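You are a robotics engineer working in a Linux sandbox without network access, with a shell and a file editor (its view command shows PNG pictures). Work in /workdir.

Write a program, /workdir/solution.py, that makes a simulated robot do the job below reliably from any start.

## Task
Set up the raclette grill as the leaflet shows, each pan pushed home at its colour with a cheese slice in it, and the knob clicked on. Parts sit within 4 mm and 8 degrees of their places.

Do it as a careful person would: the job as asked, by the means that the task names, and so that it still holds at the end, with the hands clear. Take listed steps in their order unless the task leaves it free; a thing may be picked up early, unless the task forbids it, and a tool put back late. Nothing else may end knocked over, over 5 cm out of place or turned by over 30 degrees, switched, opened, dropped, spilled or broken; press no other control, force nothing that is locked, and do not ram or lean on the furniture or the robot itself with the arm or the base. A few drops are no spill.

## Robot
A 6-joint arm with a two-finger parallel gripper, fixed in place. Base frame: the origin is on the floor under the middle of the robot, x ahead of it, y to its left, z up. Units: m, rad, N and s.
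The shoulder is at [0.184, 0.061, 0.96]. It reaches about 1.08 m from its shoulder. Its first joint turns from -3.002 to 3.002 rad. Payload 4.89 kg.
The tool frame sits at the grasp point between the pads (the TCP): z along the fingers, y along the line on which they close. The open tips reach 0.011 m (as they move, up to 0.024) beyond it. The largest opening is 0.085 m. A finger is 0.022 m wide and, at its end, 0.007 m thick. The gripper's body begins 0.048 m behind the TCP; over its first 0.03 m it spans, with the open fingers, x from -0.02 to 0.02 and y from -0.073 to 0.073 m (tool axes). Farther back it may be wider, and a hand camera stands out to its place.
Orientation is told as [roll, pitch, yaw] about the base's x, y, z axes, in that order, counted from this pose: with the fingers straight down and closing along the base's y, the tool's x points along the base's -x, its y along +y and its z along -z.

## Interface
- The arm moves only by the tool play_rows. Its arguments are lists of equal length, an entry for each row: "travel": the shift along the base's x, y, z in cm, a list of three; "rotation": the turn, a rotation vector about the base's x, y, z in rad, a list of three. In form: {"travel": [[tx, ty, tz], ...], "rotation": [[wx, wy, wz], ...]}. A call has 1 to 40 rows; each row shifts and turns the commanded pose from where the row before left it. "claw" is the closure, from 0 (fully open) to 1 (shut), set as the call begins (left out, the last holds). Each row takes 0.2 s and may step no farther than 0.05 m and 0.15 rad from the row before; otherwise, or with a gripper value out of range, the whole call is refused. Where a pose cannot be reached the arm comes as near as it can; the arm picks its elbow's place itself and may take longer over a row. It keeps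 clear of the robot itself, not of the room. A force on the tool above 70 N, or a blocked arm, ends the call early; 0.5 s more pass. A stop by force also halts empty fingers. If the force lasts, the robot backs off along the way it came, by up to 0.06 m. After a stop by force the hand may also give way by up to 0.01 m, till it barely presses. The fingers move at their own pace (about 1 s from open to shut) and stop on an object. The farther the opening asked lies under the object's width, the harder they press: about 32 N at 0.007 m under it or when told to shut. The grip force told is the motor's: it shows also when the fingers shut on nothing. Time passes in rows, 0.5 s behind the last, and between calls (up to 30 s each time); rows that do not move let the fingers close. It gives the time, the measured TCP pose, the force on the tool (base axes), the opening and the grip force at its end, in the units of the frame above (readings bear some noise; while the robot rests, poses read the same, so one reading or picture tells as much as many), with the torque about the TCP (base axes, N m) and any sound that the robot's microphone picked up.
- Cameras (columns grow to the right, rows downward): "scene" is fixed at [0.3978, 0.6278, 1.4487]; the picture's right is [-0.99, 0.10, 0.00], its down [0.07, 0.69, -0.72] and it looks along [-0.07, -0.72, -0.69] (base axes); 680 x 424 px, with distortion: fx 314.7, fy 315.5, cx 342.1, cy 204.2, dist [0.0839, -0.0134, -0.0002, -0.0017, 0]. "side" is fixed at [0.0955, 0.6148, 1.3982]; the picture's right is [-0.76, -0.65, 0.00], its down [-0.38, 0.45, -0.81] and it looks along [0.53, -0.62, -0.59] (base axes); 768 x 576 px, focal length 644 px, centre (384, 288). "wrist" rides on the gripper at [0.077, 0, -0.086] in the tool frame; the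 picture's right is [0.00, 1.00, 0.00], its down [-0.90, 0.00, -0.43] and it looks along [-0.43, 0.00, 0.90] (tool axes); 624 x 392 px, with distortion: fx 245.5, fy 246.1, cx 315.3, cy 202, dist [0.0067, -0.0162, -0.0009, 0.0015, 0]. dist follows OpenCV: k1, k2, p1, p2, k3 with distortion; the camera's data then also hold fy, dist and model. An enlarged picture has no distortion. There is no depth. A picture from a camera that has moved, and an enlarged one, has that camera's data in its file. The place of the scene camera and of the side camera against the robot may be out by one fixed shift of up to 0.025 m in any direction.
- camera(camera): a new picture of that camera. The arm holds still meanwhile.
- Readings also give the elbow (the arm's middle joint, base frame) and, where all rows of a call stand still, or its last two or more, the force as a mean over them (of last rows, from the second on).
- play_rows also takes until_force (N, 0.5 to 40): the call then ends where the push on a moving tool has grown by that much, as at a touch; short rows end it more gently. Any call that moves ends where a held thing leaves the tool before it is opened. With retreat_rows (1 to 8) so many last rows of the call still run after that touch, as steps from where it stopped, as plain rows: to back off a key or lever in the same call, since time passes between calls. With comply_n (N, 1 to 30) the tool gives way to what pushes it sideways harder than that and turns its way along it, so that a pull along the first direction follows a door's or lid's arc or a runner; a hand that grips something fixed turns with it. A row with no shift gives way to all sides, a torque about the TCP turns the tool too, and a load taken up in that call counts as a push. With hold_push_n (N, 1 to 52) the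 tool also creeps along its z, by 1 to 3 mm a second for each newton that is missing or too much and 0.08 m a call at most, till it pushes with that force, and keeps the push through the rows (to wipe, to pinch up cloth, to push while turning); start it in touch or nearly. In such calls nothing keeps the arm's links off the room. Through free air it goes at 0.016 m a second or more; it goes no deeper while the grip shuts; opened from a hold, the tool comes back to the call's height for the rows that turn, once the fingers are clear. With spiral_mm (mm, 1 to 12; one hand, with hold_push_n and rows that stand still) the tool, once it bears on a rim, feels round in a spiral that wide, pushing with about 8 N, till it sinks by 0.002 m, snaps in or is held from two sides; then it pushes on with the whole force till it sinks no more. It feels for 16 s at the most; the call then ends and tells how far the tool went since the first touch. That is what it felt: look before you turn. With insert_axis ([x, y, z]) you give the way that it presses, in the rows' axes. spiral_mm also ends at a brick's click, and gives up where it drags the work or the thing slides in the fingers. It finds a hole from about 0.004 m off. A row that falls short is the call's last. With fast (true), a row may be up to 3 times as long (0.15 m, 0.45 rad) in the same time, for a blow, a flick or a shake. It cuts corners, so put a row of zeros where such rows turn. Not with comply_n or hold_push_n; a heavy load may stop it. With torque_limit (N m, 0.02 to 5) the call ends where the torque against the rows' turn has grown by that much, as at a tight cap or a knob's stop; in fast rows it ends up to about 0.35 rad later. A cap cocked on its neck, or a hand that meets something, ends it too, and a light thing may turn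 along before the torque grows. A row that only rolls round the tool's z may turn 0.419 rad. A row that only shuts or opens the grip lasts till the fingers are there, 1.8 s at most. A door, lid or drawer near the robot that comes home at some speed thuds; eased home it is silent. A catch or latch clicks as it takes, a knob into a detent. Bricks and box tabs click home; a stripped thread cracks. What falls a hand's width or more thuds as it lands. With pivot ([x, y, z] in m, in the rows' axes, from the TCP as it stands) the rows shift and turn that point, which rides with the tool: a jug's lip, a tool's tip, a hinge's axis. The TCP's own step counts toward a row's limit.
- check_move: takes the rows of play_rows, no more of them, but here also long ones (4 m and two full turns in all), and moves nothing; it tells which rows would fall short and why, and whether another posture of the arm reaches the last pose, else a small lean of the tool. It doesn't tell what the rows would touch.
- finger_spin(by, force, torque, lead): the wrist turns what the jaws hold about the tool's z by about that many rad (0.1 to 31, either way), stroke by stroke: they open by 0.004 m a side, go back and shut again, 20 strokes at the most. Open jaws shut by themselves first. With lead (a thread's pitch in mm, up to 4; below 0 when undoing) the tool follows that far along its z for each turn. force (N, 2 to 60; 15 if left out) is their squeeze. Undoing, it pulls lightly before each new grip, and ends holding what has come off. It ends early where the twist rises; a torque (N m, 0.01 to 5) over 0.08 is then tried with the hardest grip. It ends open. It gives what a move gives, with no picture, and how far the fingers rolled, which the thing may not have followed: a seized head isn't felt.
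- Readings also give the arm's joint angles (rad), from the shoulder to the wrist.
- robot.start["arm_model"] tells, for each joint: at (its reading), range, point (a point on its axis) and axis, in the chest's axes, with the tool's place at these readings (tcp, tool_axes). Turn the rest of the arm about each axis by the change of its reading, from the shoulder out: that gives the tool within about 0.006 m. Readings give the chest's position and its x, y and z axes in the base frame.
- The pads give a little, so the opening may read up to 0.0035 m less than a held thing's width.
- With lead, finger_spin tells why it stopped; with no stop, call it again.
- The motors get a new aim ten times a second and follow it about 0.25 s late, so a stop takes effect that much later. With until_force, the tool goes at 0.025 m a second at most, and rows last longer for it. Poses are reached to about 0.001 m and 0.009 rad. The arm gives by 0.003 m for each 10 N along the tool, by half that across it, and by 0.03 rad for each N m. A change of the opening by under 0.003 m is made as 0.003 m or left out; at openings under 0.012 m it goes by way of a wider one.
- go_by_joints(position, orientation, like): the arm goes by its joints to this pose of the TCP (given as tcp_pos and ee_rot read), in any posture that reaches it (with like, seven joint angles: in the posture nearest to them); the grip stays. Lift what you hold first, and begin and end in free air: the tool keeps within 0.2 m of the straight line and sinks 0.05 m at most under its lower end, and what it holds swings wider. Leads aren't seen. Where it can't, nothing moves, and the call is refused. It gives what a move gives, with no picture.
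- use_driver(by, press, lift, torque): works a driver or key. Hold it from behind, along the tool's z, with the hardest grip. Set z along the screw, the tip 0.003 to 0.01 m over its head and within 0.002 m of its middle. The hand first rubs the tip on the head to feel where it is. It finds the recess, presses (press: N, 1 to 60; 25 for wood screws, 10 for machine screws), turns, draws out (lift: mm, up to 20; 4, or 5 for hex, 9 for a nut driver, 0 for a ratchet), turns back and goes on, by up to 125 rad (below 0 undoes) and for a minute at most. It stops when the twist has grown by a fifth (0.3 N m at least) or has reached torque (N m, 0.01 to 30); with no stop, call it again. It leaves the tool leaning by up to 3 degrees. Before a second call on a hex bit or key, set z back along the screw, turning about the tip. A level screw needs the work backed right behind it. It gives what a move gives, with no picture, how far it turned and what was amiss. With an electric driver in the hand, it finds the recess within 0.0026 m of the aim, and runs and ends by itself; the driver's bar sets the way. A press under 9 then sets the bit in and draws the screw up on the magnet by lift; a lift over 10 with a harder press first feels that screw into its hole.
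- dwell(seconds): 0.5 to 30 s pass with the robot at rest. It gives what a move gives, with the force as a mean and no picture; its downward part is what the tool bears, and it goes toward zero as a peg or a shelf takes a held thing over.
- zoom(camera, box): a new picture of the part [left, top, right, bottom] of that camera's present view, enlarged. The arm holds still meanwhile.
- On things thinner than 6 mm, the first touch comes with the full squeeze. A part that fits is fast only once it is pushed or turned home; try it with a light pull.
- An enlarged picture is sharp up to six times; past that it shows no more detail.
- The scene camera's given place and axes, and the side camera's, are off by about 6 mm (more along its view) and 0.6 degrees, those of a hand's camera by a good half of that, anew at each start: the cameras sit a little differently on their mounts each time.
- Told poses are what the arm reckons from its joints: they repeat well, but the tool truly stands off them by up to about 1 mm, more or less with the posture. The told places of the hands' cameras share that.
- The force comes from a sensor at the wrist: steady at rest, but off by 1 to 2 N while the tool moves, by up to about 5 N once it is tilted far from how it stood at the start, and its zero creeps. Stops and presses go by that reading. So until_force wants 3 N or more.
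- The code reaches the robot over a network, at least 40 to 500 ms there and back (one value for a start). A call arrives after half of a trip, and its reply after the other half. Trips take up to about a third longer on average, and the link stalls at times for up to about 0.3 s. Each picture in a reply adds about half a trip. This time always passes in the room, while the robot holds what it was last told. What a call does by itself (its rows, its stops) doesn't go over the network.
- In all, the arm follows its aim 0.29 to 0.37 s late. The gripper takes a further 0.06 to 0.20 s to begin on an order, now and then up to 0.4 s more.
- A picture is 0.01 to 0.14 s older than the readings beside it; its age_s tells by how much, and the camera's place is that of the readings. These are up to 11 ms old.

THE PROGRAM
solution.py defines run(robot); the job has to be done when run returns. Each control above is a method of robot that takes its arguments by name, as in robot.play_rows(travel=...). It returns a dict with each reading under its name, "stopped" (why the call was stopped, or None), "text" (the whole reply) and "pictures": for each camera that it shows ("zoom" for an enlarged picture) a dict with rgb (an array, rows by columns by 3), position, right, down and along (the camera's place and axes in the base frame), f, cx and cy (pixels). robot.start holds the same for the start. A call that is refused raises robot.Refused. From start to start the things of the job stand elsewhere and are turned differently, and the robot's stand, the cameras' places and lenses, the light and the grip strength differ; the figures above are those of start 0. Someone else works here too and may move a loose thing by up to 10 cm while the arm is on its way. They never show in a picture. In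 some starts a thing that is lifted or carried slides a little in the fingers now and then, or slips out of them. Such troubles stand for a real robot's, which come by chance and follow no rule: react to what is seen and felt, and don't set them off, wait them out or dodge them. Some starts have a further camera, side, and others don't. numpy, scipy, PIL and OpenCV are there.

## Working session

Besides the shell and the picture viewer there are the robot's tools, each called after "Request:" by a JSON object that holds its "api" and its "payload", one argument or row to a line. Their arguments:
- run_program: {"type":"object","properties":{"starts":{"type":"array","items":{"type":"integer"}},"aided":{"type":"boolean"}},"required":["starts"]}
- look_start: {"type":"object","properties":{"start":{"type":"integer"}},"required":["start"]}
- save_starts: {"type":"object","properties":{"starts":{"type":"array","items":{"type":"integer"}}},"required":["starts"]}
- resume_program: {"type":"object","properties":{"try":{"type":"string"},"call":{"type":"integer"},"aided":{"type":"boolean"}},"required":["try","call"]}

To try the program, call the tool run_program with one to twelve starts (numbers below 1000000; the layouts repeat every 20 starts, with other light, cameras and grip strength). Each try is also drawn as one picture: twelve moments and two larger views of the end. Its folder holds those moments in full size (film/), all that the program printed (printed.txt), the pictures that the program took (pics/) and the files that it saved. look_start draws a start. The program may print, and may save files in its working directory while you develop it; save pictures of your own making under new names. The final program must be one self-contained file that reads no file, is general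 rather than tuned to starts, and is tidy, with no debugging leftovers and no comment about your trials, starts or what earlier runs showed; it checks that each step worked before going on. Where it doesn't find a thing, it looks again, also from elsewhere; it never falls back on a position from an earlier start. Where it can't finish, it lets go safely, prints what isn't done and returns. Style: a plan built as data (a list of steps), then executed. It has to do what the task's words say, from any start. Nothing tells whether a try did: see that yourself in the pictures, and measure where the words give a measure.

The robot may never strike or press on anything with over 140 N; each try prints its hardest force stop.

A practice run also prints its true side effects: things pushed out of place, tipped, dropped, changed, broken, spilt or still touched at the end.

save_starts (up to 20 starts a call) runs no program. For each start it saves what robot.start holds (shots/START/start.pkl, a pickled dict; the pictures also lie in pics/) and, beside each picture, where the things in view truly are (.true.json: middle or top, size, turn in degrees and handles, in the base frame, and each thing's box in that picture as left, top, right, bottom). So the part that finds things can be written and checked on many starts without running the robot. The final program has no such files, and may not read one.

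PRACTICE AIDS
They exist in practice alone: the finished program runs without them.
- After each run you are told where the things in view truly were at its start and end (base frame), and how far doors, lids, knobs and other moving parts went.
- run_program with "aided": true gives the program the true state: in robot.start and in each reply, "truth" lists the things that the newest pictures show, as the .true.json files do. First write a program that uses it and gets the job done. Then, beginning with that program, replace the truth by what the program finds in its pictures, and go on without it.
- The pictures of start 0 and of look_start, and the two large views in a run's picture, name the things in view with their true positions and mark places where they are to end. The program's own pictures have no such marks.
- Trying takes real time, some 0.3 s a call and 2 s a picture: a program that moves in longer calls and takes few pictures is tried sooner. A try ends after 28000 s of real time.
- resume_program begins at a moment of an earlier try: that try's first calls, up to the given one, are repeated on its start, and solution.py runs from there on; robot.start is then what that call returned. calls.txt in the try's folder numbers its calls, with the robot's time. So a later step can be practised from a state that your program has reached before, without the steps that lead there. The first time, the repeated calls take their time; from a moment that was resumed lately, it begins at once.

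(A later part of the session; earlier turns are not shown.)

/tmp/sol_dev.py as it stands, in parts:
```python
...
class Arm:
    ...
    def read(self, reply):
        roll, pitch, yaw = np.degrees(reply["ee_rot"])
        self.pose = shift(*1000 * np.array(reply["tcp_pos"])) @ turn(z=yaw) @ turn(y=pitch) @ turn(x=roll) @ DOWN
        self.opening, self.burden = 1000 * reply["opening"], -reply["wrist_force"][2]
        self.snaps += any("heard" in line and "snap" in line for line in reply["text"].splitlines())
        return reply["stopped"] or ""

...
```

```bash
cd /workdir; cat src/70_job.py
```

```text
# ---------------------------------------------------------------- the job

TRIES = (5, 9)  # for each step: before the next is taken up, and in all
HOVER = 70
SOFT_SQUEEZE = 4.5
PLAINEST_FIRST = ("pan", "pancake plate", "ribbed plate", "slice", "scraper", "knob")  # the order of finding


@dataclass(eq=False)
class Step:
    """Bring the part to its seat on the base."""
    words: str
    part: Part
    base: Part
    seat: np.ndarray
    look_first: bool = False  # the base can't be seen once the part is in hand
    aside: bool = False       # the seat is only a place from which to grip the part anew
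    tries: int = 0
    tried: dict = field(default_factory=dict)  # the grasp and ending of each try

    @property
    def kind(self):
        return self.part.kind.aside if self.aside else self.part.kind

    @property
    def goal(self):
        return self.base.pose @ self.seat

    @property
    def errors(self):
        return [inv(self.goal) @ self.part.pose @ twin for twin in self.part.kind.twins]

    @property
    def done(self):
        """Whether the part was seen at its seat. Once more can't well be done, what the task allows is good enough."""
        if self.part.doubtful or not (self.part.known and self.base.known):
            return False
        strict = self.tries < TRIES[0] and self.base.base is None
        distance, angle = self.kind.tolerance if strict else np.maximum(self.kind.tolerance, ALLOWED)
        return any(norm(spot(error)) < distance and norm(turn_of(error)) < angle and slant(error[:3, 2]) < ALLOWED[1]
                   for error in self.errors)

    @property
    def under_way(self):
        """Whether the part lies in its lane or pan, so that it only has to be slid to its seat."""
        return any((abs(spot(error)) < self.kind.leeway).all() and norm(turn_of(error)) < 15 for error in self.errors)


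def lane_colours(views, grill):
    """The colours of the tabs before the lanes, from the slot end on."""
    def likeness(colour, x):
        tab = moved(grill, [(x + dx, y, z) for dx in (-12, 0, 12) for y, z in ((-56, 13), (-53, 20))])
        return sum(sample(view.map(colour), view.project(tab)).sum() for view in views)

    return max(itertools.permutations(PAN_COLOURS), key=lambda order: sum(map(likeness, order, LANES)))


def make_plan(grill, colours):
    """The leaflet's steps. The heating rods bar the way to a pan that is home, so each gets its slice first."""
    plan = []
    for colour, x in reversed(list(zip(colours, LANES))):
        part = Part(f"{colour} pan", pan_kind(colour))
        plan += [Step(f"lay a slice in the {part.name}", Part("cheese slice", SLICE_KIND), part, shift(0, BOWL, 4)),
                 Step(f"push the {part.name} home", part, grill, shift(x, -BOWL, 20), look_first=True)]
    for name, shape, side in (("ribbed plate", RIBBED, -1), ("pancake plate", PANCAKE, 1)):
        plan += [Step(f"set the {name} on", Part(name, plate_kind(shape, side)), grill, shift(69 * side, 0, 74))]
    plan += [Step("click the knob on", Part("knob", KNOB_KIND), grill, shift(*SHAFT, 79))]
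    return plan + [Step(f"stand scraper {n} in its slot", Part("scraper", SCRAPER_KIND), grill, shift(*slot, 40) @ turn(z=90))
                   for n, slot in enumerate(SLOTS, 1)]


def approach(pick):
    """The way down to a grip, a little askew so that it is not at the very limit of the arm's reach."""
    return [shift(5, 0, HOVER) @ pick, shift(-5) @ pick]


class Worker:
    def __init__(self, scene):
        self.scene, self.arm = scene, scene.arm
        self.part, self.grasp, self.origin = None, None, None  # what was gripped last, how, and where
        self.unladen, self.arm.still_holds = 0, self.holds

    def room(self, grasp, pick, obstacles):
        """How much wider than the part the fingers can come down on it, if they can at all."""
        descent = [shift(z=z) @ pick for z in (0, 15, 30, 50)]
        for spare in (16, 7):
            if clear(self.arm.body(grasp.width + spare), descent, obstacles, 0.2):
                return spare if clear(wrist(pick), [SAME], obstacles, 0) else None
        return None

    def choose(self, step, pose):
        """The best way, if any, to grip the part that is clear and well in reach both at the pose and at its seat."""
        arm, part, kind, sliding = self.arm, step.part, step.kind, step.under_way
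        here, there = self.scene.obstacles(), self.scene.obstacles([part, *self.scene.riders(part)])
        earlier, options = [choice for number, choice in step.tried.items() if number < step.tries], []
        for (rank, grasp), twin, ending in itertools.product(enumerate(kind.grasps), kind.twins, kind.endings):
            pick, put = pose @ twin @ grasp.tool, step.goal @ shift(y=-grasp.short) @ ending @ grasp.tool
            if strain(pick) + strain(put) < np.inf and not (sliding and grasp.short):
                swing = abs(bearing(pick)[3] - bearing(put)[3])
                repeats = sum(1 + (ending is ended) for used, ended in earlier if grasp is used)
                cost = 30 * rank + 20 * repeats + strain(pick) + strain(put) + 2 * ending[2, 3] + swing / 20
                options.append((cost, grasp, twin, ending, pick, put))
        for _, grasp, twin, ending, pick, put in sorted(options, key=lambda option: option[0]):
            entry = step.goal @ shift(*kind.entry) @ ending @ grasp.tool
            way = [shift(z=HOVER) @ pick, shift(5, 0, 20) @ entry, shift(-5) @ entry, at_height(entry, put[2, 3])]
            if ((spare := self.room(grasp, pick, here))
                    and clear(arm.body(grasp.width + 6), [put], there, 0.2) and clear(wrist(put), [SAME], there, 0)
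                    and (sliding or clear(arm.body(grasp.width), [entry], there, 3))
                    and arm.reaches([*approach(pick), *([] if sliding else way), put])):
                return grasp, twin, ending, spare
        return None

    def detours(self, step):
        """Steps that lay the part on a free spot of a tray, where it can be gripped for its seat."""
        part, obstacles = step.part, self.scene.obstacles([step.part])
        for y, pose, rest in itertools.product((0, 50, -50), self.scene.trays, part.kind.aside.rests):
            tray = Part("tray", TRAY_KIND)
            tray.set(pose)
            aside = replace(step, base=tray, seat=shift(0, y, 6) @ rest, aside=True)
            if clear(part.kind.shape, [shift(z=7) @ aside.goal], obstacles, 6) and self.choose(step, aside.goal):
                yield aside

    def take(self, step):
        """Grips the part where it lies, and tells how it is to end."""
        arm, scene, part, kind = self.arm, self.scene, step.part, step.kind
        arm.grip(85)
        for _ in range(3):
            if not (choice := self.choose(step, part.pose)):
                raise Trouble(f"there is no way to grip the {part.name}")
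            grasp, twin, ending, spare = choice
            step.tried[step.tries] = grasp, ending
            expected, part.doubtful = part.pose, True
            scene.travel(*[shift(z=HOVER + more) @ part.pose @ twin @ grasp.tool for more in (0, 40)])
            if not scene.refit(part, [arm.view(part.surround(12))], NEARLY):
                raise Trouble(f"the {part.name} is not where it was")
            if apart(kind.shape, expected, part.pose) < 3:
                break
            part.doubtful = False
        part.set(part.pose @ twin, part.base)
        part.doubtful = True
        pick, self.unladen = part.pose @ grasp.tool, arm.burden
        arm.grip(grasp.width + spare)
        arm.move(shift(z=35) @ pick)
        if not self.ease([(shift(z=4) @ pick, Leg(SAME, 5)), (pick, Leg(SAME, 2, 4, 2.5))]):
            raise Trouble(f"the fingers met something beside the {part.name}")
        arm.grip(grasp.width - SOFT_SQUEEZE if kind.soft else 0)
        self.part, self.grasp, self.origin = part, grasp, part.pose
        if not self.gripping():
            raise Trouble(f"the fingers missed the {part.name}")
        off = inv(arm.pose) @ pick
        part.set(arm.pose @ shift(*spot(off) * (1, 0, 1)) @ turn(y=turn_of(off)[1]) @ inv(grasp.tool), arm)
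        for rider in scene.riders(part):
            rider.doubtful = True
        return ending

    def lift(self, part):
        """Lifts the part a little, makes sure by its weight that nothing comes along, and takes it out."""
        arm, kind = self.arm, part.kind
        free = arm.move(shift(z=8) @ arm.pose, stride=3, guard=8)
        arm.rest()
        if not free or arm.burden - self.unladen > kind.weight + 1.5:
            raise Trouble(f"the {part.name} is stuck")
        part.laid_out = False
        out = shift(z=kind.lift - 8) @ part.pose
        if kind.way_home and not clear(kind.shape, [out], solids([(GRILL, self.scene.grill.pose)]), 1):
            out = part.pose @ shift(y=-kind.leeway[1])
        if not arm.move(out @ inv(part.local), stride=5, guard=8):
            raise Trouble(f"the {part.name} is caught")

    def ease(self, legs):
        """Goes along (tool pose, leg) pairs and tells whether it came to the end; if not, it backs out."""
        lack, trail = np.zeros(3), []
        for target, leg in legs:
            trail.append(self.arm.pose)
            if not self.arm.move(shift(*lack) @ target, stride=leg.stride, guard=leg.guard):
                short = spot(self.arm.pose) - spot(target) - lack
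                if norm(short) > leg.slack:
                    self.arm.move(*reversed(trail), stride=5, guard=10)
                    return False
                lack[2] += short[2]
        return True

    def gripping(self):
        """Whether the fingers stand as they would on the part. Soft cheese gives way to any opening."""
        self.arm.rest()
        excess = self.arm.opening - self.grasp.width
        return excess < 2 and (excess > -4 or self.part.kind.soft)

    def holds(self):
        """Whether the part is still in the fingers. For cheese a picture tells, and also how it has slid."""
        arm, part = self.arm, self.part
        if part is None or part.base is not arm or not self.gripping():
            return False
        return not part.kind.soft or self.scene.refit(part, [arm.view(part.surround(12))], *SLID, frame=arm.pads, credit=10)

    def carry(self, step):
        """Takes the part up, lines it up by picture, eases it in and lets it go."""
        arm, scene, part, kind = self.arm, self.scene, step.part, step.kind
        ending = self.take(step)
        self.lift(part)

        def tool(offset):
            return step.goal @ offset @ ending @ inv(part.local)

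        legs = [*kind.way_in, *([] if self.grasp.short else kind.way_home)]
        for nudge in [SAME, SAME, *kind.nudges]:
            scene.travel(tool(shift(*kind.entry)))
            if not self.holds():
                raise Trouble(f"the {part.name} is no longer in the fingers")
            if not scene.refit(step.base, [arm.view(patch(spot(step.goal), 80, 80))], STEADY, NEARLY, credit=20):
                raise Trouble(f"the {step.base.name} is not where it was")
            entry = tool(nudge @ shift(*kind.entry))
            arm.move(entry, stride=10)
            if self.ease([(tool(nudge @ leg.end), leg) for leg in legs]):
                if not kind.clicks or arm.click():
                    return self.leave(step)
                if not arm.move(entry, stride=5, guard=8):
                    raise Trouble(f"the {part.name} is caught")
        raise Trouble(f"the {part.name} does not go in")

    def slide(self, step):
        """Slides a pan home that lies in its lane."""
        self.take(step)
        if not self.ease([(step.goal @ leg.end @ inv(step.part.local), leg) for leg in step.part.kind.way_home]):
            raise Trouble(f"the {step.part.name} does not go home")
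        self.leave(step)

    def touches(self, point, leans=(0,), across=(0,)):
        """Tool poses with the shut fingertips on a flat part, just above the point in it."""
        yaws = heading(self.scene.grill.pose) + np.arange(90, 450, 45)
        return [stance(*point + (0, 0, 4 + abs(lean) / 7), yaw, 0, lean) @ shift(x, 0, -fingertip(0))
                for lean, x, yaw in itertools.product(leans, across, yaws)]

    def drag(self, part, way, places):
        """Drags a flat part along the way under a light touch of the fingertips, at one of the tool poses."""
        arm = self.arm
        arm.grip(0)
        self.scene.travel(*[shift(z=25) @ touch for touch in places])
        arm.rest()
        unladen, part.doubtful = arm.burden, True
        arm.move(shift(z=-23.5) @ arm.pose, stride=2, guard=3)
        for _ in range(16):
            arm.move(shift(z=-0.4) @ arm.pose)
            arm.rest()
            if unladen - arm.burden > 2:
                break
        arm.move(shift(*way) @ arm.pose, stride=np.clip(norm(way) / 20, 1, 4), guard=5)
        arm.move(shift(z=25) @ arm.pose, stride=5)
        part.set(shift(*way) @ part.pose, part.base)

    def centre(self, step):
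        """Drags a slice to the middle of its pan."""
        part = step.part
        self.drag(part, (moved(step.goal, (0, 0, 4)) - part.middle) * (1, 1, 0), self.touches(part.middle))
        part.set(step.goal, step.base)

    def drags(self, part):
        """Ways to drag a long part to where it can be gripped: as a whole, or else only the end that is to be gripped."""
        scene, obstacles = self.scene, self.scene.obstacles([part])
        for length, angle in itertools.product((20, 40, 70, 120), range(0, 360, 45)):
            way = moved(turn(z=heading(scene.grill.pose) + angle), (length, 0, 0))
            shifts = [shift(*way * share) for share in np.linspace(0, 1, length // 10 + 1)]
            picks = [(grasp, shifts[-1] @ part.pose @ twin @ grasp.tool)
                     for grasp, twin in itertools.product(part.kind.aside.grasps, part.kind.twins)]
            grasp = next((grasp for grasp, pick in picks if strain(pick) < np.inf and self.room(grasp, pick, obstacles)
                          and self.arm.reaches(approach(pick))), None)
            if grasp and scene.over_table(part.middle + way, 40):
                whole = clear(part.kind.shape, [shift(z=4) @ each @ part.pose for each in shifts], obstacles, -2.5)
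                for z in (56, 31, 81, 11, 101) if whole else grasp.tip[2:]:
                    places = [touch for touch in self.touches(moved(part.pose, (0, 0, z)), (0, 12, -12), (0, 6, -6))
                              if clear(self.arm.body(0), [each @ touch for each in shifts], obstacles, 1)]
                    if places:
                        yield way, places
                        break

    def free(self, step):
        """Drags a part that lies too close beside something out into the open, each time in another way."""
        drags = list(itertools.islice(self.drags(step.part), 3))
        if not drags:
            raise Trouble(f"there is no way to grip the {step.part.name}")
        self.drag(step.part, *drags[step.tries % len(drags)])

    def leave(self, step):
        step.part.set(step.goal @ shift(y=-self.grasp.short), step.base)
        self.release()

    def release(self):
        self.arm.grip(self.arm.opening + 12)
        self.arm.move(shift(z=35) @ self.arm.pose, stride=10)

    def let_go(self, step):
        """After a mishap, sets what is still held back where it came from, or else straight down."""
        arm, part = self.arm, self.part
        if self.holds():
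            rest = self.origin @ inv(part.local)
            try:
                if norm(spot(arm.pose) - spot(rest)) > part.kind.lift + 1:
                    self.scene.travel(shift(z=part.kind.lift) @ rest)
            except Trouble:
                rest = shift(z=self.scene.table[2, 3] - part.surround(0)[:, 2].min()) @ arm.pose
            with suppress(Trouble):
                if not any(self.ease([(nudge @ rest, Leg(SAME, 2, 3, 6))]) for nudge in [SAME, *NUDGES]):
                    arm.move(rest, stride=2, guard=3)
        if part is not None and part.base is arm:
            self.settle(step)
        with suppress(Trouble):
            self.release()

    def settle(self, step):
        """Supposes that a part which has left the fingers lies straight below: at its seat, at its origin, or lost."""
        part = step.part
        for pose, base in ((self.origin, None), (step.goal, step.base)):
            if norm((spot(part.pose) - spot(pose))[:2]) < 15 and not part.laid_out:
                return part.set(pose, base)
        part.set(shift(z=self.scene.table[2, 3] - part.surround(0)[:, 2].min()) @ part.pose)
        self.scene.lose(part)

    def advance(self, step):
        """Makes the move that brings the part nearer to its seat."""
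        part = step.part
        if step.under_way:
            return self.centre(step) if part.kind.soft else self.slide(step)
        if not part.kind.aside or self.choose(step, part.pose):
            return self.carry(step)
        for aside in itertools.islice(self.detours(step), 6):
            if self.choose(aside, part.pose):
                return self.carry(aside)
        return self.free(step)

    def attempt(self, step):
        """One try at a step: makes sure of where things are, moves the part if need be, and checks it."""
        scene, part = self.scene, step.part
        step.base.doubtful |= step.look_first
        try:
            for thing in (scene.grill, step.base, part):
                scene.locate(thing)
            if not step.done:
                self.advance(step)
                scene.locate(part)
        except Trouble as trouble:
            print(f"To {step.words}: {trouble}.")
            self.let_go(step)
            step.base.doubtful = True
        step.tries += 1

    def carry_out(self, plan, tries):
        while step := next((step for step in plan if not step.done and step.tries < tries), None):
            self.attempt(step)


def run(robot):
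    scene = Scene(Arm(robot))
    try:
        plan = make_plan(scene.grill, lane_colours(scene.survey(), scene.grill.pose))
        scene.parts = [step.part for name in PLAINEST_FIRST for step in plan if step.part.name.endswith(name)]
        scene.take_stock()
    except Trouble as trouble:
        print(f"Nothing is done: {trouble}.")
        return
    worker = Worker(scene)
    worker.carry_out(plan, TRIES[0])
    with suppress(Trouble):
        scene.inspect()
    worker.carry_out(plan, TRIES[1])
    with suppress(Trouble):
        scene.travel(*[stance(500, y, scene.table[2, 3] + 330, 0) for y in (0, -200)])
    for step in plan:
        if not step.done:
            print(f"Not done: {step.words}.")
```

```bash
cd /workdir; grep -v '^$' runs/033_start172/printed.txt | sed -n '/pancake plate on/,/knob/p' | cut -c1-170 | head -50; ls runs/033_start172
```

```text
[920s] set the pancake plate on try 1
    choose 0 pick [ 369. -274.  781.   89.   -0.   -0.] put [499. -11. 849. -87.   0.   0.] 16
    fit take pancake v[72] sup 0.70 d [-0.9  0.9  0. ] [ 0. -0. -0.] 
    weight 3.2 op 12.0 g 28.9
    fit carry grill v[73] sup 0.80 d [-0. -0.  0.] [-0.  0. -0.] 
    move 2/12N free short [-0.1  0.3  0. ] F [0.7, 0.6, -0.5] op 12.0 g 28.5
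    move 2/12N free short [0.3 0.3 2.5] F [-0.7, 0.4, 5.2] op 12.0 g 29.0
    move 2/12N free short [-1.7 -0.3  2.3] F [-6.2, 0.3, 14.8] op 12.0 g 28.9
    move 2/12N free short [-1.  -0.7  2.3] F [-11.5, -0.9, 20.5] op 12.0 g 29.1
    fit study grill v[74, 75] sup 0.88 d [-0. -0. -0.] [ 0. -0.  0.] 
    fit study pancake v[74, 75] sup 0.47->0.63#8 d [2.  1.2 2.2] [ 0.9 -0.9  0.3] 
    DONE [-1.3  2.3  2.2] [1.  0.9 0.3]
[998s] click the knob on try 1
calls.txt
film
film.png
fits.pk
pics
printed.txt
solution.py
v001.pk
v002.pk
v003.pk
v004.pk
v005.pk
v006.pk
v007.pk
v008.pk
v009.pk
v010.pk
v011.pk
v012.pk
v013.pk
v014.pk
v015.pk
v016.pk
v017.pk
v018.pk
v019.pk
v020.pk
v021.pk
v022.pk
v023.pk
v024.pk
v025.pk
v026.pk
v027.pk
v028.pk
v029.pk
v030.pk
v031.pk
v032.pk
v033.pk
v034.pk
v035.pk
v036.pk
v037.pk
v038.pk
v039.pk
v040.pk
v041.pk
v042.pk
v043.pk
v044.pk
v045.pk
v046.pk
v047.pk
v048.pk
v049.pk
v050.pk
v051.pk
v052.pk
v053.pk
v054.pk
v055.pk
v056.pk
v057.pk
v058.pk
v059.pk
v060.pk
v061.pk
v062.pk
v063.pk
v064.pk
v065.pk
v066.pk
v067.pk
v068.pk
v069.pk
v070.pk
v071.pk
v072.pk
v073.pk
v074.pk
v075.pk
v076.pk
v077.pk
v078.pk
v079.pk
v080.pk
v081.pk
v082.pk
v083.pk
v084.pk
v085.pk
v086.pk
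v087.pk
v088.pk
v089.pk
v090.pk
v091.pk
v092.pk
v093.pk
v094.pk
v095.pk
v096.pk
v097.pk
```

```bash
cd /workdir; cat src/50_kinds.py
```

```text
# ---------------------------------------------------------------- how each kind of part is handled

SAME = np.eye(4)
NUDGES = tuple(shift(x, y) for x, y in ((2, 0), (-2, 0), (0, 2), (0, -2)))
ALLOWED = (3.6, 7)  # a little inside the 4 mm and 8 degrees that the task allows

# How far a pose may be out, along and about x, y and z.
STEADY = (1, 1, 0.02, 0.02, 0.02, 0.4)
NEARLY = (4, 4, 0.1, 0.02, 0.02, 1)
LEVEL = (8, 8, 0.5, 0.02, 0.02, 20)
SEATED = (3, 3, 2, 2, 2, 2.5)
TILTED = (8, 8, 8, 15, 15, 15)
TUMBLED = (8, 8, 8, 12, 12, 4)
SLID = [(1, 0.7, 1.5, 0.02, 2, 0.02), (1, 0.7, 5, 0.02, 10, 0.02)]  # down and round between pads that close along y


def spun(pose, step, span=360):
    return [turn(z=angle) @ pose for angle in np.arange(0, span, step)]


@dataclass
class Grasp:
    """The fingertips' place in the part's frame, and the part's width between them."""
    tip: tuple
    spin: float
    lean: float
    width: float
    short: float = 0  # how far before its seat the part has to be let go, lest the hand meet the grill

    @property
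    def tool(self):
        return stance(*self.tip, self.spin, 0, self.lean) @ shift(z=-fingertip(self.width))


@dataclass
class Leg:
    """A guarded stretch of the way in. A touch within slack of its end counts as getting there."""
    end: np.ndarray
    stride: float
    guard: float = 4
    slack: float = 1


@dataclass
class Kind:
    shape: list
    rests: list                # poses on level ground as it is laid out
    least_support: float
    strays: list = ()          # further poses on level ground, once it has fallen or been moved
    tilted: tuple = TILTED     # how far it may lie off those poses, where it has come to rest on something
    twins: list = (SAME,)      # turns that leave it looking the same
    grasps: list = ()          # the best first
    endings: list = (SAME,)    # poses against its seat at which it may be let go
    entry: tuple = (0, 0, 45)  # where it is lined up, from that ending
    nudges: list = NUDGES      # where it is tried next, if it does not go in
    way_in: list = ()
    way_home: list = ()        # the rest of the way, along a lane in which it can also be gripped anew
    leeway: tuple = (0, 0, 0)  # from how far off its seat it is slid there instead of lifted
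    tolerance: tuple = ALLOWED
    weight: float = 0.3
    lift: float = 30
    soft: bool = False
    clicks: bool = False
    holder: list = ()
    grain: float = 3           # the step in which it is searched for
    aside: "Kind" = None       # how it is laid on a tray, where it lies so that it can't be gripped for its seat


def pan_kind(colour):
    """A pan is set down in the mouth of its lane and slid home between the pointed dividers."""
    return Kind(
        pan(colour), spun(SAME, 10), 0.48,
        grasps=[Grasp((0, y, z + higher), 90, lean, 16, short) for higher in (0, 5)
                for z, short, leans in ((5, 0, (14, 0, -15)), (7.5, 32, (25, 32))) for y in (-55, -35) for lean in leans],
        entry=(0, -102, 28),
        way_in=[Leg(shift(0, -79, 28), 3, 3), Leg(shift(0, -79, 0), 2, 5, 27), Leg(shift(0, -32, 1), 4, 6)],
        way_home=[Leg(shift(0, -5, 1), 4, 6), Leg(shift(0, 0, 0.5), 1, 4, 5)],
        leeway=(6, 100, 3), tolerance=(2.5, 3), weight=1.4)


def plate_kind(shape, side):
    """A plate is set down on its outer back corner, slid against the two walls there, and levelled."""
    def tipped(x, y, z, outward, backward):
        corner = np.array([67 * side, 52, 0])
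        return shift(x * side, y, z) @ shift(*corner) @ turn(-backward, outward * side) @ shift(*-corner)

    return Kind(
        shape, spun(SAME, 10), 0.42,
        grasps=[Grasp((0, 45, 11), spin, lean, 12) for lean in (0, 15, -15) for spin in (0, 180)],
        way_in=[Leg(tipped(-3, -3, 12, 3.5, 4), 5), Leg(tipped(-3, -3, -1.5, 3.5, 4), 1.5, 3, 9),
                *[Leg(tipped(x, y, -0.7, outward, backward), 2, 12, 5) for x, y, outward, backward in (
                    (1.7, -3, 3.5, 4), (1.7, -3, 0, 4), (1.2, 1.7, 0, 4), (0.8, 1.2, 0, 0))]],
        tolerance=(3.6, 3), weight=2.7, grain=6)


ON_EDGE = shift(0, 4, 25) @ turn(x=90)
SLICE_KIND = Kind(
    SLICE, [turn(z=angle) @ ON_EDGE for angle in (75, 90, 105)], 0.48, strays=spun(SAME, 15, 90) + spun(ON_EDGE, 15, 180),
    twins=spun(SAME, 90) + spun(shift(z=8) @ turn(y=180), 90),
    grasps=[Grasp((0, 11, z), 90 * side, lean * side, 50) for z, lean in ((4, 60), (4.5, 25), (1.5, 0)) for side in (1, -1)],
    endings=spun(shift(0, -24.2, 1.5) @ turn(x=25) @ shift(0, 25, 0), 90), entry=(0, 0, 35),
    way_in=[Leg(shift(z=4), 5), Leg(SAME, 1.5, 3, 3)], leeway=(12, 12, 7), tolerance=(2.3, 7), soft=True, holder=SLICE_HOLDER)
KNOB_KIND = Kind(
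    KNOB, [SAME], 0.38, twins=spun(SAME, 90),
    grasps=[Grasp((0, 0, z), spin, lean, 27.5) for z, lean in ((9, 0), (12, 20)) for spin in (0, 45)], endings=spun(SAME, 90),
    way_in=[Leg(shift(z=16), 5), Leg(shift(z=8), 1.5, 3, 8)], tolerance=(3.6, 90), clicks=True)
LAID_FLAT = shift(0, 56, 3.6) @ turn(x=90)
LAID_EDGEWISE = shift(0, 56, 13.3) @ turn(x=93.7) @ turn(z=90)
PROPPED = [turn(x=15), turn(x=40), turn(x=65), turn(x=115) @ shift(z=-112)]
SCRAPER_KIND = Kind(
    SCRAPER, [turn(z=90)], 0.38, tilted=(8, 8, 8, 15, 2.5, 15),
    strays=spun(LAID_FLAT, 6) + spun(LAID_EDGEWISE, 6) + [pose for propped in PROPPED for pose in spun(propped, 12)],
    twins=spun(SAME, 180), grasps=[Grasp((0, 0, 92), 0, 0, 7)] + [
        Grasp((x, y, z), spin + 90 * side, lean * side, width) for x, y, spin, width in ((0, 4, 0, 12), (1.5, 0, -90, 7))
        for z in (98, 75) for lean in (45, 40, 50) for side in (1, -1)],
    endings=spun(SAME, 180) + spun(shift(z=22), 180), entry=(0, 0, 55),
    nudges=[shift(side * x, side * y) for x, y in ((0, 6), (3, 0), (0, 12)) for side in (1, -1)],
    way_in=[Leg(shift(z=7), 3), Leg(shift(z=-0.7), 1.5, 3, 8)], lift=45, holder=SCRAPER_HOLDER)
SCRAPER_KIND.aside = replace(  # one that is taken up edgewise is let go askew, so that it topples flat
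    SCRAPER_KIND, rests=spun(LAID_FLAT, 30), endings=[SAME, shift(y=7) @ turn(z=60), shift(y=7) @ turn(z=120)],
    grasps=[Grasp((0, y, z), 90 * side, lean * side, width) for y, lean in ((-1.5, 90), (1, 72), (1, 108), (3, 55), (3, 125))
            for z, width in ((70, 12), (100, 12), (35, 20.4), (15, 20.4)) for side in (1, -1)]
    + [Grasp((-2, 0, z), 90 * side - 90, 90 * side, 7) for z in (70, 100) for side in (1, -1)],
    entry=(0, 45, 0), way_in=[Leg(shift(y=6), 5), Leg(SAME, 1.5, 3, 6)])
GRILL_KIND = Kind(GRILL, [turn(z=angle) for angle in range(-130, -49, 5)], 0.55, grain=8)
TRAY_KIND = Kind(TRAY, [turn(z=angle) for angle in range(-25, 26, 5)], 0.4, grain=8)


class Part:
    """A thing whose pose is kept against what bears it: the hand, the grill, a pan, or else the room."""

    def __init__(self, name, kind):
        self.name, self.kind, self.base, self.local = name, kind, None, None
        self.doubtful, self.laid_out, self.searches = True, True, 0

    @property
    def known(self):
        return self.local is not None and (not isinstance(self.base, Part) or self.base.known)

    @property
    def pose(self):
        return self.local if self.base is None else self.base.pose @ self.local

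    @property
    def shape(self):
        """Soft cheese narrows to the opening of the fingers."""
        return cheese(self.base.opening) if self.kind.soft and isinstance(self.base, Arm) else self.kind.shape

    @property
    def middle(self):
        points = np.vstack([solid.points for solid in self.kind.shape])
        return moved(self.pose, (points.min(axis=0) + points.max(axis=0)) / 2)

    def set(self, pose, base=None):
        self.base, self.local = base, pose if base is None else inv(base.pose) @ pose

    def rides(self, base):
        return self.base is base or isinstance(self.base, Part) and self.base.rides(base)

    def surround(self, margin):
        points = np.vstack([moved(self.pose, solid.points) for solid in self.kind.shape])
        return np.vstack([points + margin * step for step in np.r_[np.eye(3), -np.eye(3)]])
```

```bash
cd /workdir; grep -v '^$' runs/033_start172/printed.txt | sed -n '/ribbed plate on/,/pancake plate on/p' | cut -c1-170 | head -50; for s in 166 171; do grep -v '^$' runs/033_start$s/printed.txt | sed -n '/ribbed plate on try 1/,/pancake plate on/p;/ribbed plate on try 2/,$p' | cut -c1-170 | head -50; done; cat src/20_shapes.py
```

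```text
[843s] set the ribbed plate on try 1
    choose 0 pick [ 595. -248.  781.  -90.    0.    0.] put [492. 127. 849. -87.   0.   0.] 16
    fit take ribbed v[68] sup 0.65 d [-0.   0.6  0. ] [ 0.   0.  -0.1] 
    weight 3.0 op 12.0 g 28.2
    fit carry grill v[69] sup 0.51->0.85#1 d [ 0.4 -1.9  0. ] [ 0.   0.  -0.1] 
    move 1.5/3N TOUCH short [-0.4  0.8  1. ] F [0.3, -0.3, -2.2] op 12.0 g 28.9
    move 2/12N free short [ 0.2 -0.1  0.5] F [0.8, -0.8, -2.4] op 12.0 g 29.1
    move 2/12N free short [ 0.   0.3 -0.2] F [0.8, -0.2, -2.4] op 12.0 g 28.6
    move 2/12N free short [-1.7  0.2  0.4] F [-3.6, 0.1, -2.3] op 12.0 g 28.8
    move 2/12N free short [-0.8  0.7 -0.5] F [-7.2, 3.9, 0.3] op 12.0 g 28.4
    fit study grill v[70, 71] sup 0.85 d [0.  1.5 0. ] [ 0.  -0.   0.1] 
    fit study ribbed v[70, 71] sup 0.53->0.58#10 d [0.4 0.2 1.3] [-0.4 -0.3 -0. ] 
    DONE [-0.1  0.4  1.3] [ 0.3 -0.4 -0. ]
[920s] set the pancake plate on try 1
[729s] set the ribbed plate on try 1
    choose 0 pick [ 796. -251.  781.  -90.   -0.    0.] put [721. 113. 849. -89.   0.   0.] 16
    fit take ribbed v[60] sup 0.68 d [-1.5 -0.2  0. ] [0. 0. 0.] 
    weight 2.7 op 12.1 g 36.7
    fit carry grill v[61] sup 0.83 d [-0.2 -0.5  0. ] [ 0.  0. -0.] 
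    move 1.5/3N TOUCH short [-1.1  0.   1.4] F [0.3, 0.8, -1.9] op 12.1 g 36.8
    move 2/12N free short [-0.1 -0.3  0.1] F [0.7, -3.6, -2.0] op 12.1 g 36.8
    move 2/12N free short [0.2 0.  0.2] F [0.2, -2.6, -2.1] op 12.1 g 36.7
    move 2/12N free short [-1.4  0.3 -0.5] F [-4.6, -2.1, -1.9] op 12.1 g 36.9
    move 2/12N free short [-0.8  0.5 -0.8] F [-3.1, -0.6, -2.2] op 12.1 g 36.3
    fit study grill v[62, 63] sup 0.81 d [0.1 0.5 0. ] [0. 0. 0.] 
    fit study ribbed v[62, 63] sup 0.45 d [ 0.7  0.4 -0. ] [-0.  -0.   0.3] 
    DONE [-0.4  0.7 -0. ] [ 0.  -0.   0.3]
[802s] set the pancake plate on try 1
[1237s] set the ribbed plate on try 2
    fit study grill v[90, 91] sup 0.80 d [ 0. -0.  0.] [0. 0. 0.] 
    fit study ribbed v[90, 91] sup 0.51 d [ 0.3  0.3 -0. ] [-0.  -0.  -0.1] 
    DONE [-0.7  1.  -0.1] [ 0.  -0.   0.2]
end 1261.2 cpu 122.313894473 
[621s] set the ribbed plate on try 1
    choose 0 pick [ 742. -200.  782.  -90.    0.    0.] put [698. 159. 849. -90.  -0.   0.] 16
    fit take ribbed v[60] sup 0.59->0.72#2 d [ 0.6 -0.8 -0. ] [ 0.  -0.   0.1] 
    weight 2.7 op 12.1 g 26.8
    fit carry grill v[61] sup 0.92 d [-0.  -0.5  0. ] [ 0.  0. -0.] 
    move 1.5/3N TOUCH short [0.7 0.2 1.8] F [0.2, 0.2, -2.0] op 12.1 g 26.8
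    move 2/12N free short [ 0.3 -0.7 -0. ] F [0.5, -0.3, -2.0] op 12.1 g 27.0
    move 2/12N free short [ 0.2 -0.1  0.4] F [1.1, -3.1, -1.6] op 12.1 g 26.5
    move 2/12N free short [-0.5  0.3 -0.5] F [-1.3, -2.4, -1.4] op 12.1 g 26.5
    move 2/12N free short [0.1 0.6 0.6] F [-0.9, -0.9, -2.1] op 12.1 g 26.7
    fit study grill v[62, 63] sup 0.85 d [0.1 0.6 0. ] [ 0. -0. -0.] 
    fit study ribbed v[62, 63] sup 0.52 d [ 0.5  0.3 -0.1] [ 0.  -0.   0.1] 
    DONE [-0.3  0.5 -0.1] [0.  0.  0.1]
[685s] set the pancake plate on try 1
[1068s] set the ribbed plate on try 2
    fit study grill v[90, 91] sup 0.82 d [0.1 0.  0. ] [ 0. -0. -0.] 
    fit study ribbed v[90, 91] sup 0.53 d [ 0.6  0.2 -0.1] [ 0.  -0.   0.2] 
    DONE [-0.5  1.1 -0.1] [0.  0.  0.2]
end 1088.1 cpu 100.524713841 
# ---------------------------------------------------------------- the kit and the hand
# Each part's frame lies under its middle. The grill's x points to its knob, its y to its back.

LANES = (-103.5, -34.5, 34.5, 103.5)
SLOTS = [(-155, y) for y in (40.5, 13.5, -13.5, -40.5)]
SHAFT = (155, -14.8)
PAN_COLOURS = ("red", "yellow", "green", "blue")
BOWL = 35.3

GRILL = [
    block("orange", (138, 172), (-56, 56), (4, 79), edge=2),
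    block("orange", (-172, -138), (-56, 56), (4, 79)),
    block(None, (-138, 138), (-56, 56), (4, 20)),
    *[block(None, (-138, 138), about(side * 50, 12), (66, 74)) for side in (-1, 1)],
    *[block(None, (-138, 138), about(side * 55, 2), (74, 77)) for side in (-1, 1)],
    block(None, (-138, 138), (33, 56), (20, 36)),
    block(None, (-138, 138), about(-15.5, 6), (57, 63)),
    block(None, (-138, 138), about(15.5, 6), (57, 63)),
    block(None, (-1.5, 1.5), (-53, 53), (70, 77)),
    block("line", about(SHAFT[0], 5.5), about(SHAFT[1], 5.5), (79, 88)),
    *[block("line", about(x, 10.3), about(y, 24), (79, 79.1)) for x, y in SLOTS],
]


def pan(colour):
    return [block(colour, about(0, 16.3), (-67, -6.2), (5, 18), edge=2.7),
            Hollow("grey", block(None, about(0, 63.4), about(BOWL, 63.4), (0, 12.3), corner=6, edge=3).points),
            block(None, (-6.5, 6.5), (-7, 4), (8, 12)),
            *[block(None, about(side, 1), about(BOWL, 54), (3, 11.3)) for side in (-30, 30)],
            *[block(None, about(0, 54), about(BOWL + side, 1), (3, 11.3)) for side in (-30, 30)]]


def cheese(width):
    return [block("cream", about(0, width), (-25, 25), (0, 8), edge=1.4)]


PLATE = [block("grey", (-67, 67), (-52, 52), (0, 4.1)),
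         block("black", (-22, 22), about(45, 12), (4.1, 27.4), edge=2)]
RIBBED = PLATE + [block("line", about(14.15 * i, 2.6), (-45.4, 33), (4.1, 5.3)) for i in range(-4, 5)]
PANCAKE = PLATE + [Hollow("line", lathed((radius, 4.4), (radius, 4.5)) + (x, -6.1, 0))
                   for x in (-32.1, 32.1) for radius in (26.5, 28.9)]
SLICE = cheese(50)
KNOB = [Solid("grey", lathed((13.2, 0), (13.7, 4), (13.7, 17.5), (12.2, 20)))]
SCRAPER = [block("wood", about(0, 12.1), about(0, 7.3), (57, 112), edge=2.2),
           Solid("wood", [(i * x, j * y, z) for i in (-1, 1) for j in (-1, 1)
                           for x, y, z in ((10.2, 1.5, 0), (10.2, 2.5, 14), (10.2, 2.5, 48), (5.5, 2.5, 59.5))])]
TRAY = [block("tray", about(0, 331), about(0, 246), (7, 14), corner=20),
        block(None, about(0, 331), about(0, 246), (0, 6))]
TRAY_RIMS = [block(None, about(side * 161, 9), about(0, 246), (0, 14)) for side in (-1, 1)] + [
    block(None, about(0, 331), about(side * 118.5, 9), (0, 14)) for side in (-1, 1)]
SLICE_HOLDER = [block(None, (-21, 21), (-25, -13), about(4, 22))]
SCRAPER_HOLDER = [block(None, (-15, 15), (-8, 8), (0, 24))]
ROOM = [block(None, (-800, 800), (-260, 600), (-40, 0)),  # the table, and where the leaflet leans
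        Solid(None, [(x, y, z) for x in (-215, 215) for y, z in ((176, 0), (346, 320), (450, 0), (450, 320))])]


def fingertip(opening):
    """How far the fingertips reach beyond the tool frame."""
    return np.sqrt(57.15 ** 2 - (opening / 2 - 6) ** 2) - 32.7


@lru_cache(maxsize=64)
def fingers(opening):
    """Bounds of the two fingers and their links in the tool frame."""
    tip, half = fingertip(opening), opening / 2

    def piece(side, *sections):
        return Solid(None, [(x, side * y, z) for z, width, ys in sections for x in (-width, width) for y in ys])

    return [solid for side in (-1, 1) for solid in (
        piece(side, (tip, 9, (half, half + 7)), (tip - 7, 11, (half, half + 13)), (tip - 38, 13.5, (half, half + 16))),
        piece(side, (tip - 30, 13.5, (half + 3, half + 14)), (tip - 44, 13.5, (half, half + 31)),
              (-45, 20, (half / 2, half / 5 + 64)), (-100, 20, (0, 66))))]


HAND = [block(None, (-38, 38), (-38, 38), (-240, -85), corner=20), block(None, (-55, -33), (-25, 25), (-130, -83))]
CAMERA = [block(None, (64, 95), (-25, 25), (-125, -82))]
HOUSING = block(None, *[(-60, 60)] * 3, edge=55).points
```

```bash
cd /workdir; cat > dev/pl.py <<'EOF'
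import re,glob,sys,numpy as np
rows=[]
for d in sorted(glob.glob('/workdir/runs/0[23]*')):
    try: t=open(d+'/printed.txt').read()
    except: continue
    for m in re.finditer(r'\] set the (\w+) plate on try (\d)\n(.*?)(?=\n\[|\nend)',t,re.S):
        b=m.group(3)
        mv=re.findall(r'move 2/12N (\w+) short \[([^\]]*)\] F \[([^\]]*)\]',b)
        if len(mv)<4: continue
        tc=re.findall(r'move 1.5/3N TOUCH short \[([^\]]*)\]',b)
        z=[float(s.split()[2]) for _,s,_ in mv[-4:]]
        F=[[float(x) for x in f.split(',')] for _,_,f in mv[-4:]]
        dn=re.findall(r'(?:UN)?DONE \[([^\]]*)\]',b)
        rows.append((d[-12:],m.group(1)[:3],float(tc[-1].split()[2]) if tc else 0,z,[f[2] for f in F],[round(f[1],1) for f in F][:2],dn[-1] if dn else ''))
print(len(rows))
Z=np.array([r[3] for r in rows]);F=np.array([r[4] for r in rows]);L=np.array([r[2] for r in rows])
print('z',np.percentile(Z,[1,10,50,90,99],axis=0).round(1));print('F',np.percentile(F,[1,10,50,90,99],axis=0).round(1));print('lack',np.percentile(L,[1,10,50,90,99]).round(1))
for r in rows:
    if max(r[3])>1.3 or max(r[4])>3 or r[2]>3: print(r)
EOF
python dev/pl.py
```

```text
203
z [[-0.5 -0.5 -0.9 -0.8]
 [-0.3 -0.3 -0.5 -0.5]
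 [-0.1  0.1 -0.1 -0.1]
 [ 0.2  0.6  0.5  0.6]
 [ 0.6  1.1  0.9  0.9]]
F [[-4.3 -4.1 -4.  -4.2]
 [-3.2 -3.  -2.8 -3.3]
 [-2.3 -1.9 -1.8 -2.1]
 [-1.4 -0.5  0.8  1.2]
 [ 1.9  4.7  7.7 10. ]]
lack [0.  1.  1.7 2.8 7.3]
('s/020_start1', 'rib', 3.1, [0.2, 0.6, 0.2, 0.0], [-4.8, 0.1, 1.5, 0.2], [-2.9, -1.8], '-1.9  2.3  1.6')
('/020_start12', 'rib', 0, [0.6, 0.3, 0.3, 0.4], [0.4, 1.8, 3.2, 2.7], [-3.4, -4.1], '-1.7  0.2  0.5')
('/020_start12', 'pan', 3.4, [-0.1, 0.5, 0.5, 0.8], [-3.0, -2.2, -1.3, 1.6], [3.2, 2.5], '2.3 2.3 0.7')
('/020_start16', 'rib', 3.8, [-0.4, 0.5, 0.6, 0.9], [-3.9, -1.5, -0.4, 1.4], [-2.4, -4.5], '-1.6  2.4  1.5')
('/020_start17', 'pan', 0, [0.2, 0.6, 0.6, 0.5], [0.4, 2.8, 6.9, 6.4], [1.2, 0.4], '0.3 0.7 0. ')
('/020_start19', 'rib', 0, [0.3, 0.3, 0.7, 0.5], [2.8, 2.0, 6.2, 8.2], [-4.8, -3.7], '-0.9  4.5 -0.7')
('s/020_start3', 'rib', 3.8, [-0.1, 0.5, 0.0, 0.1], [-2.5, -1.3, 1.2, 0.4], [0.4, -0.5], '-0.   0.9 -0. ')
('s/020_start6', 'rib', 0, [0.2, 0.7, 0.7, 0.7], [0.1, 1.8, 4.4, 7.1], [-1.2, -3.5], '-2.   2.1  1.6')
('s/020_start6', 'rib', 7.1, [-0.2, 1.0, 0.6, 0.6], [-4.1, -1.2, 1.3, 3.3], [0.7, 0.1], '-0.1  0.8 -0. ')
('/026_start80', 'rib', 5.6, [-0.1, 0.7, 0.7, 0.5], [-1.8, 0.5, 4.0, 3.0], [-0.2, 0.9], ' 0.8  0.8 -0. ')
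('/026_start82', 'rib', 8.3, [-0.1, 0.4, -0.5, -0.3], [-2.2, -2.5, -0.9, -2.1], [0.1, -1.0], '-0.1  0.9 -0. ')
('/026_start82', 'pan', 0, [-0.1, 0.8, 0.7, 0.5], [-2.0, 0.4, 2.5, 4.6], [0.8, 1.5], '0.3 0.7 0. ')
('/026_start84', 'rib', 1.3, [0.9, 4.8, 0.0, 0.0], [0.4, -1.5, 1.2, -0.2], [0.2, 0.5], '2.4 2.3 1.5')
('/026_start85', 'rib', 5.4, [-0.2, -0.0, 0.4, -0.3], [-2.4, -2.5, -1.5, -3.0], [-0.6, -2.9], '-0.6  0.8 -0. ')
('/027_start96', 'rib', 8.3, [0.1, -0.2, 0.5, -0.2], [-1.7, -2.3, -1.9, -2.1], [0.0, -0.4], '-0.6  0.9 -0. ')
('/027_start98', 'pan', 0, [-0.2, 0.2, 0.3, 0.6], [0.0, 1.5, 3.5, 3.5], [-0.1, -0.5], '0.  0.7 0. ')
('028_start106', 'pan', 3.1, [-0.5, 0.1, -0.0, -0.1], [-2.8, -2.7, -2.6, -2.9], [1.1, -0.6], '0.3 0.6 0. ')
('029_start108', 'pan', 0, [0.0, 1.1, 1.0, 1.0], [1.7, 4.7, 7.9, 10.0], [1.7, 0.3], '0.2 0.6 0. ')
('029_start115', 'pan', 6.9, [0.4, 0.6, 0.4, 0.3], [-1.5, 0.4, 1.1, 3.1], [1.3, -1.4], '0.4 0.4 0. ')
('030_start123', 'rib', 5.0, [0.1, -0.0, -0.3, -0.4], [-3.6, -3.1, -2.7, -2.3], [0.7, -0.7], '-0.5  1.4 -0. ')
('030_start125', 'pan', 7.3, [0.0, 0.1, -0.2, -0.3], [-2.4, -1.9, -1.8, -1.9], [0.5, 0.0], '0.2 0.6 0. ')
('030_start128', 'rib', 0, [-0.1, 0.8, 0.4, 0.7], [0.4, 2.3, 7.2, 6.3], [-1.5, -1.9], '-1.   1.4 -0.3')
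('030_start128', 'rib', 2.8, [-0.2, 1.0, 0.6, 0.4], [-1.5, 0.2, 2.1, 3.4], [-1.3, -1.8], '-0.4  0.8 -0. ')
('030_start132', 'rib', 5.9, [-0.1, 0.0, -0.8, -0.1], [-1.6, -0.5, 0.2, -2.5], [1.1, -2.8], '-0.1  1.2 -0. ')
('030_start132', 'pan', 0, [0.1, 0.3, 0.2, 0.2], [0.7, 0.6, 0.8, 4.0], [1.0, 2.3], '-0.1  0.6  0. ')
('030_start136', 'rib', 0, [1.0, 0.6, 0.9, 0.9], [4.1, 5.1, 7.3, 10.0], [-1.7, -2.6], '-1.   1.7 -0.2')
('030_start136', 'pan', 3.9, [-0.1, 0.4, 0.2, -0.4], [-1.9, -1.5, -0.7, -0.8], [0.8, 0.2], '-0.   0.7  0. ')
('030_start139', 'rib', 7.0, [0.1, 0.0, 0.2, -0.4], [-2.2, -1.6, -1.8, -1.7], [-0.5, -3.6], '-0.4  1.1 -0.1')
('031_start140', 'pan', 4.1, [0.2, -0.4, 0.3, -0.3], [-2.4, -2.3, -1.3, -1.8], [1.9, -0.5], '0.5 2.7 2.4')
('031_start140', 'pan', 5.8, [-0.3, 0.6, -0.2, -0.5], [-2.0, -2.2, -1.8, -1.7], [-0.3, -0.5], '0.4 2.6 2.4')
('032_start155', 'rib', 5.6, [-0.1, -0.3, 0.3, 0.2], [-2.1, -1.4, -1.8, -3.0], [-0.8, -0.3], '-0.1  0.3 -0. ')
('033_start166', 'pan', 0, [0.6, 1.1, 0.7, 0.8], [1.9, 4.5, 7.7, 8.7], [2.1, 1.2], '0.4 0.7 0. ')
('033_start172', 'pan', 0, [0.0, 2.5, 2.3, 2.3], [-0.5, 5.2, 14.8, 20.5], [0.6, 0.4], '-1.3  2.3  2.2')
```

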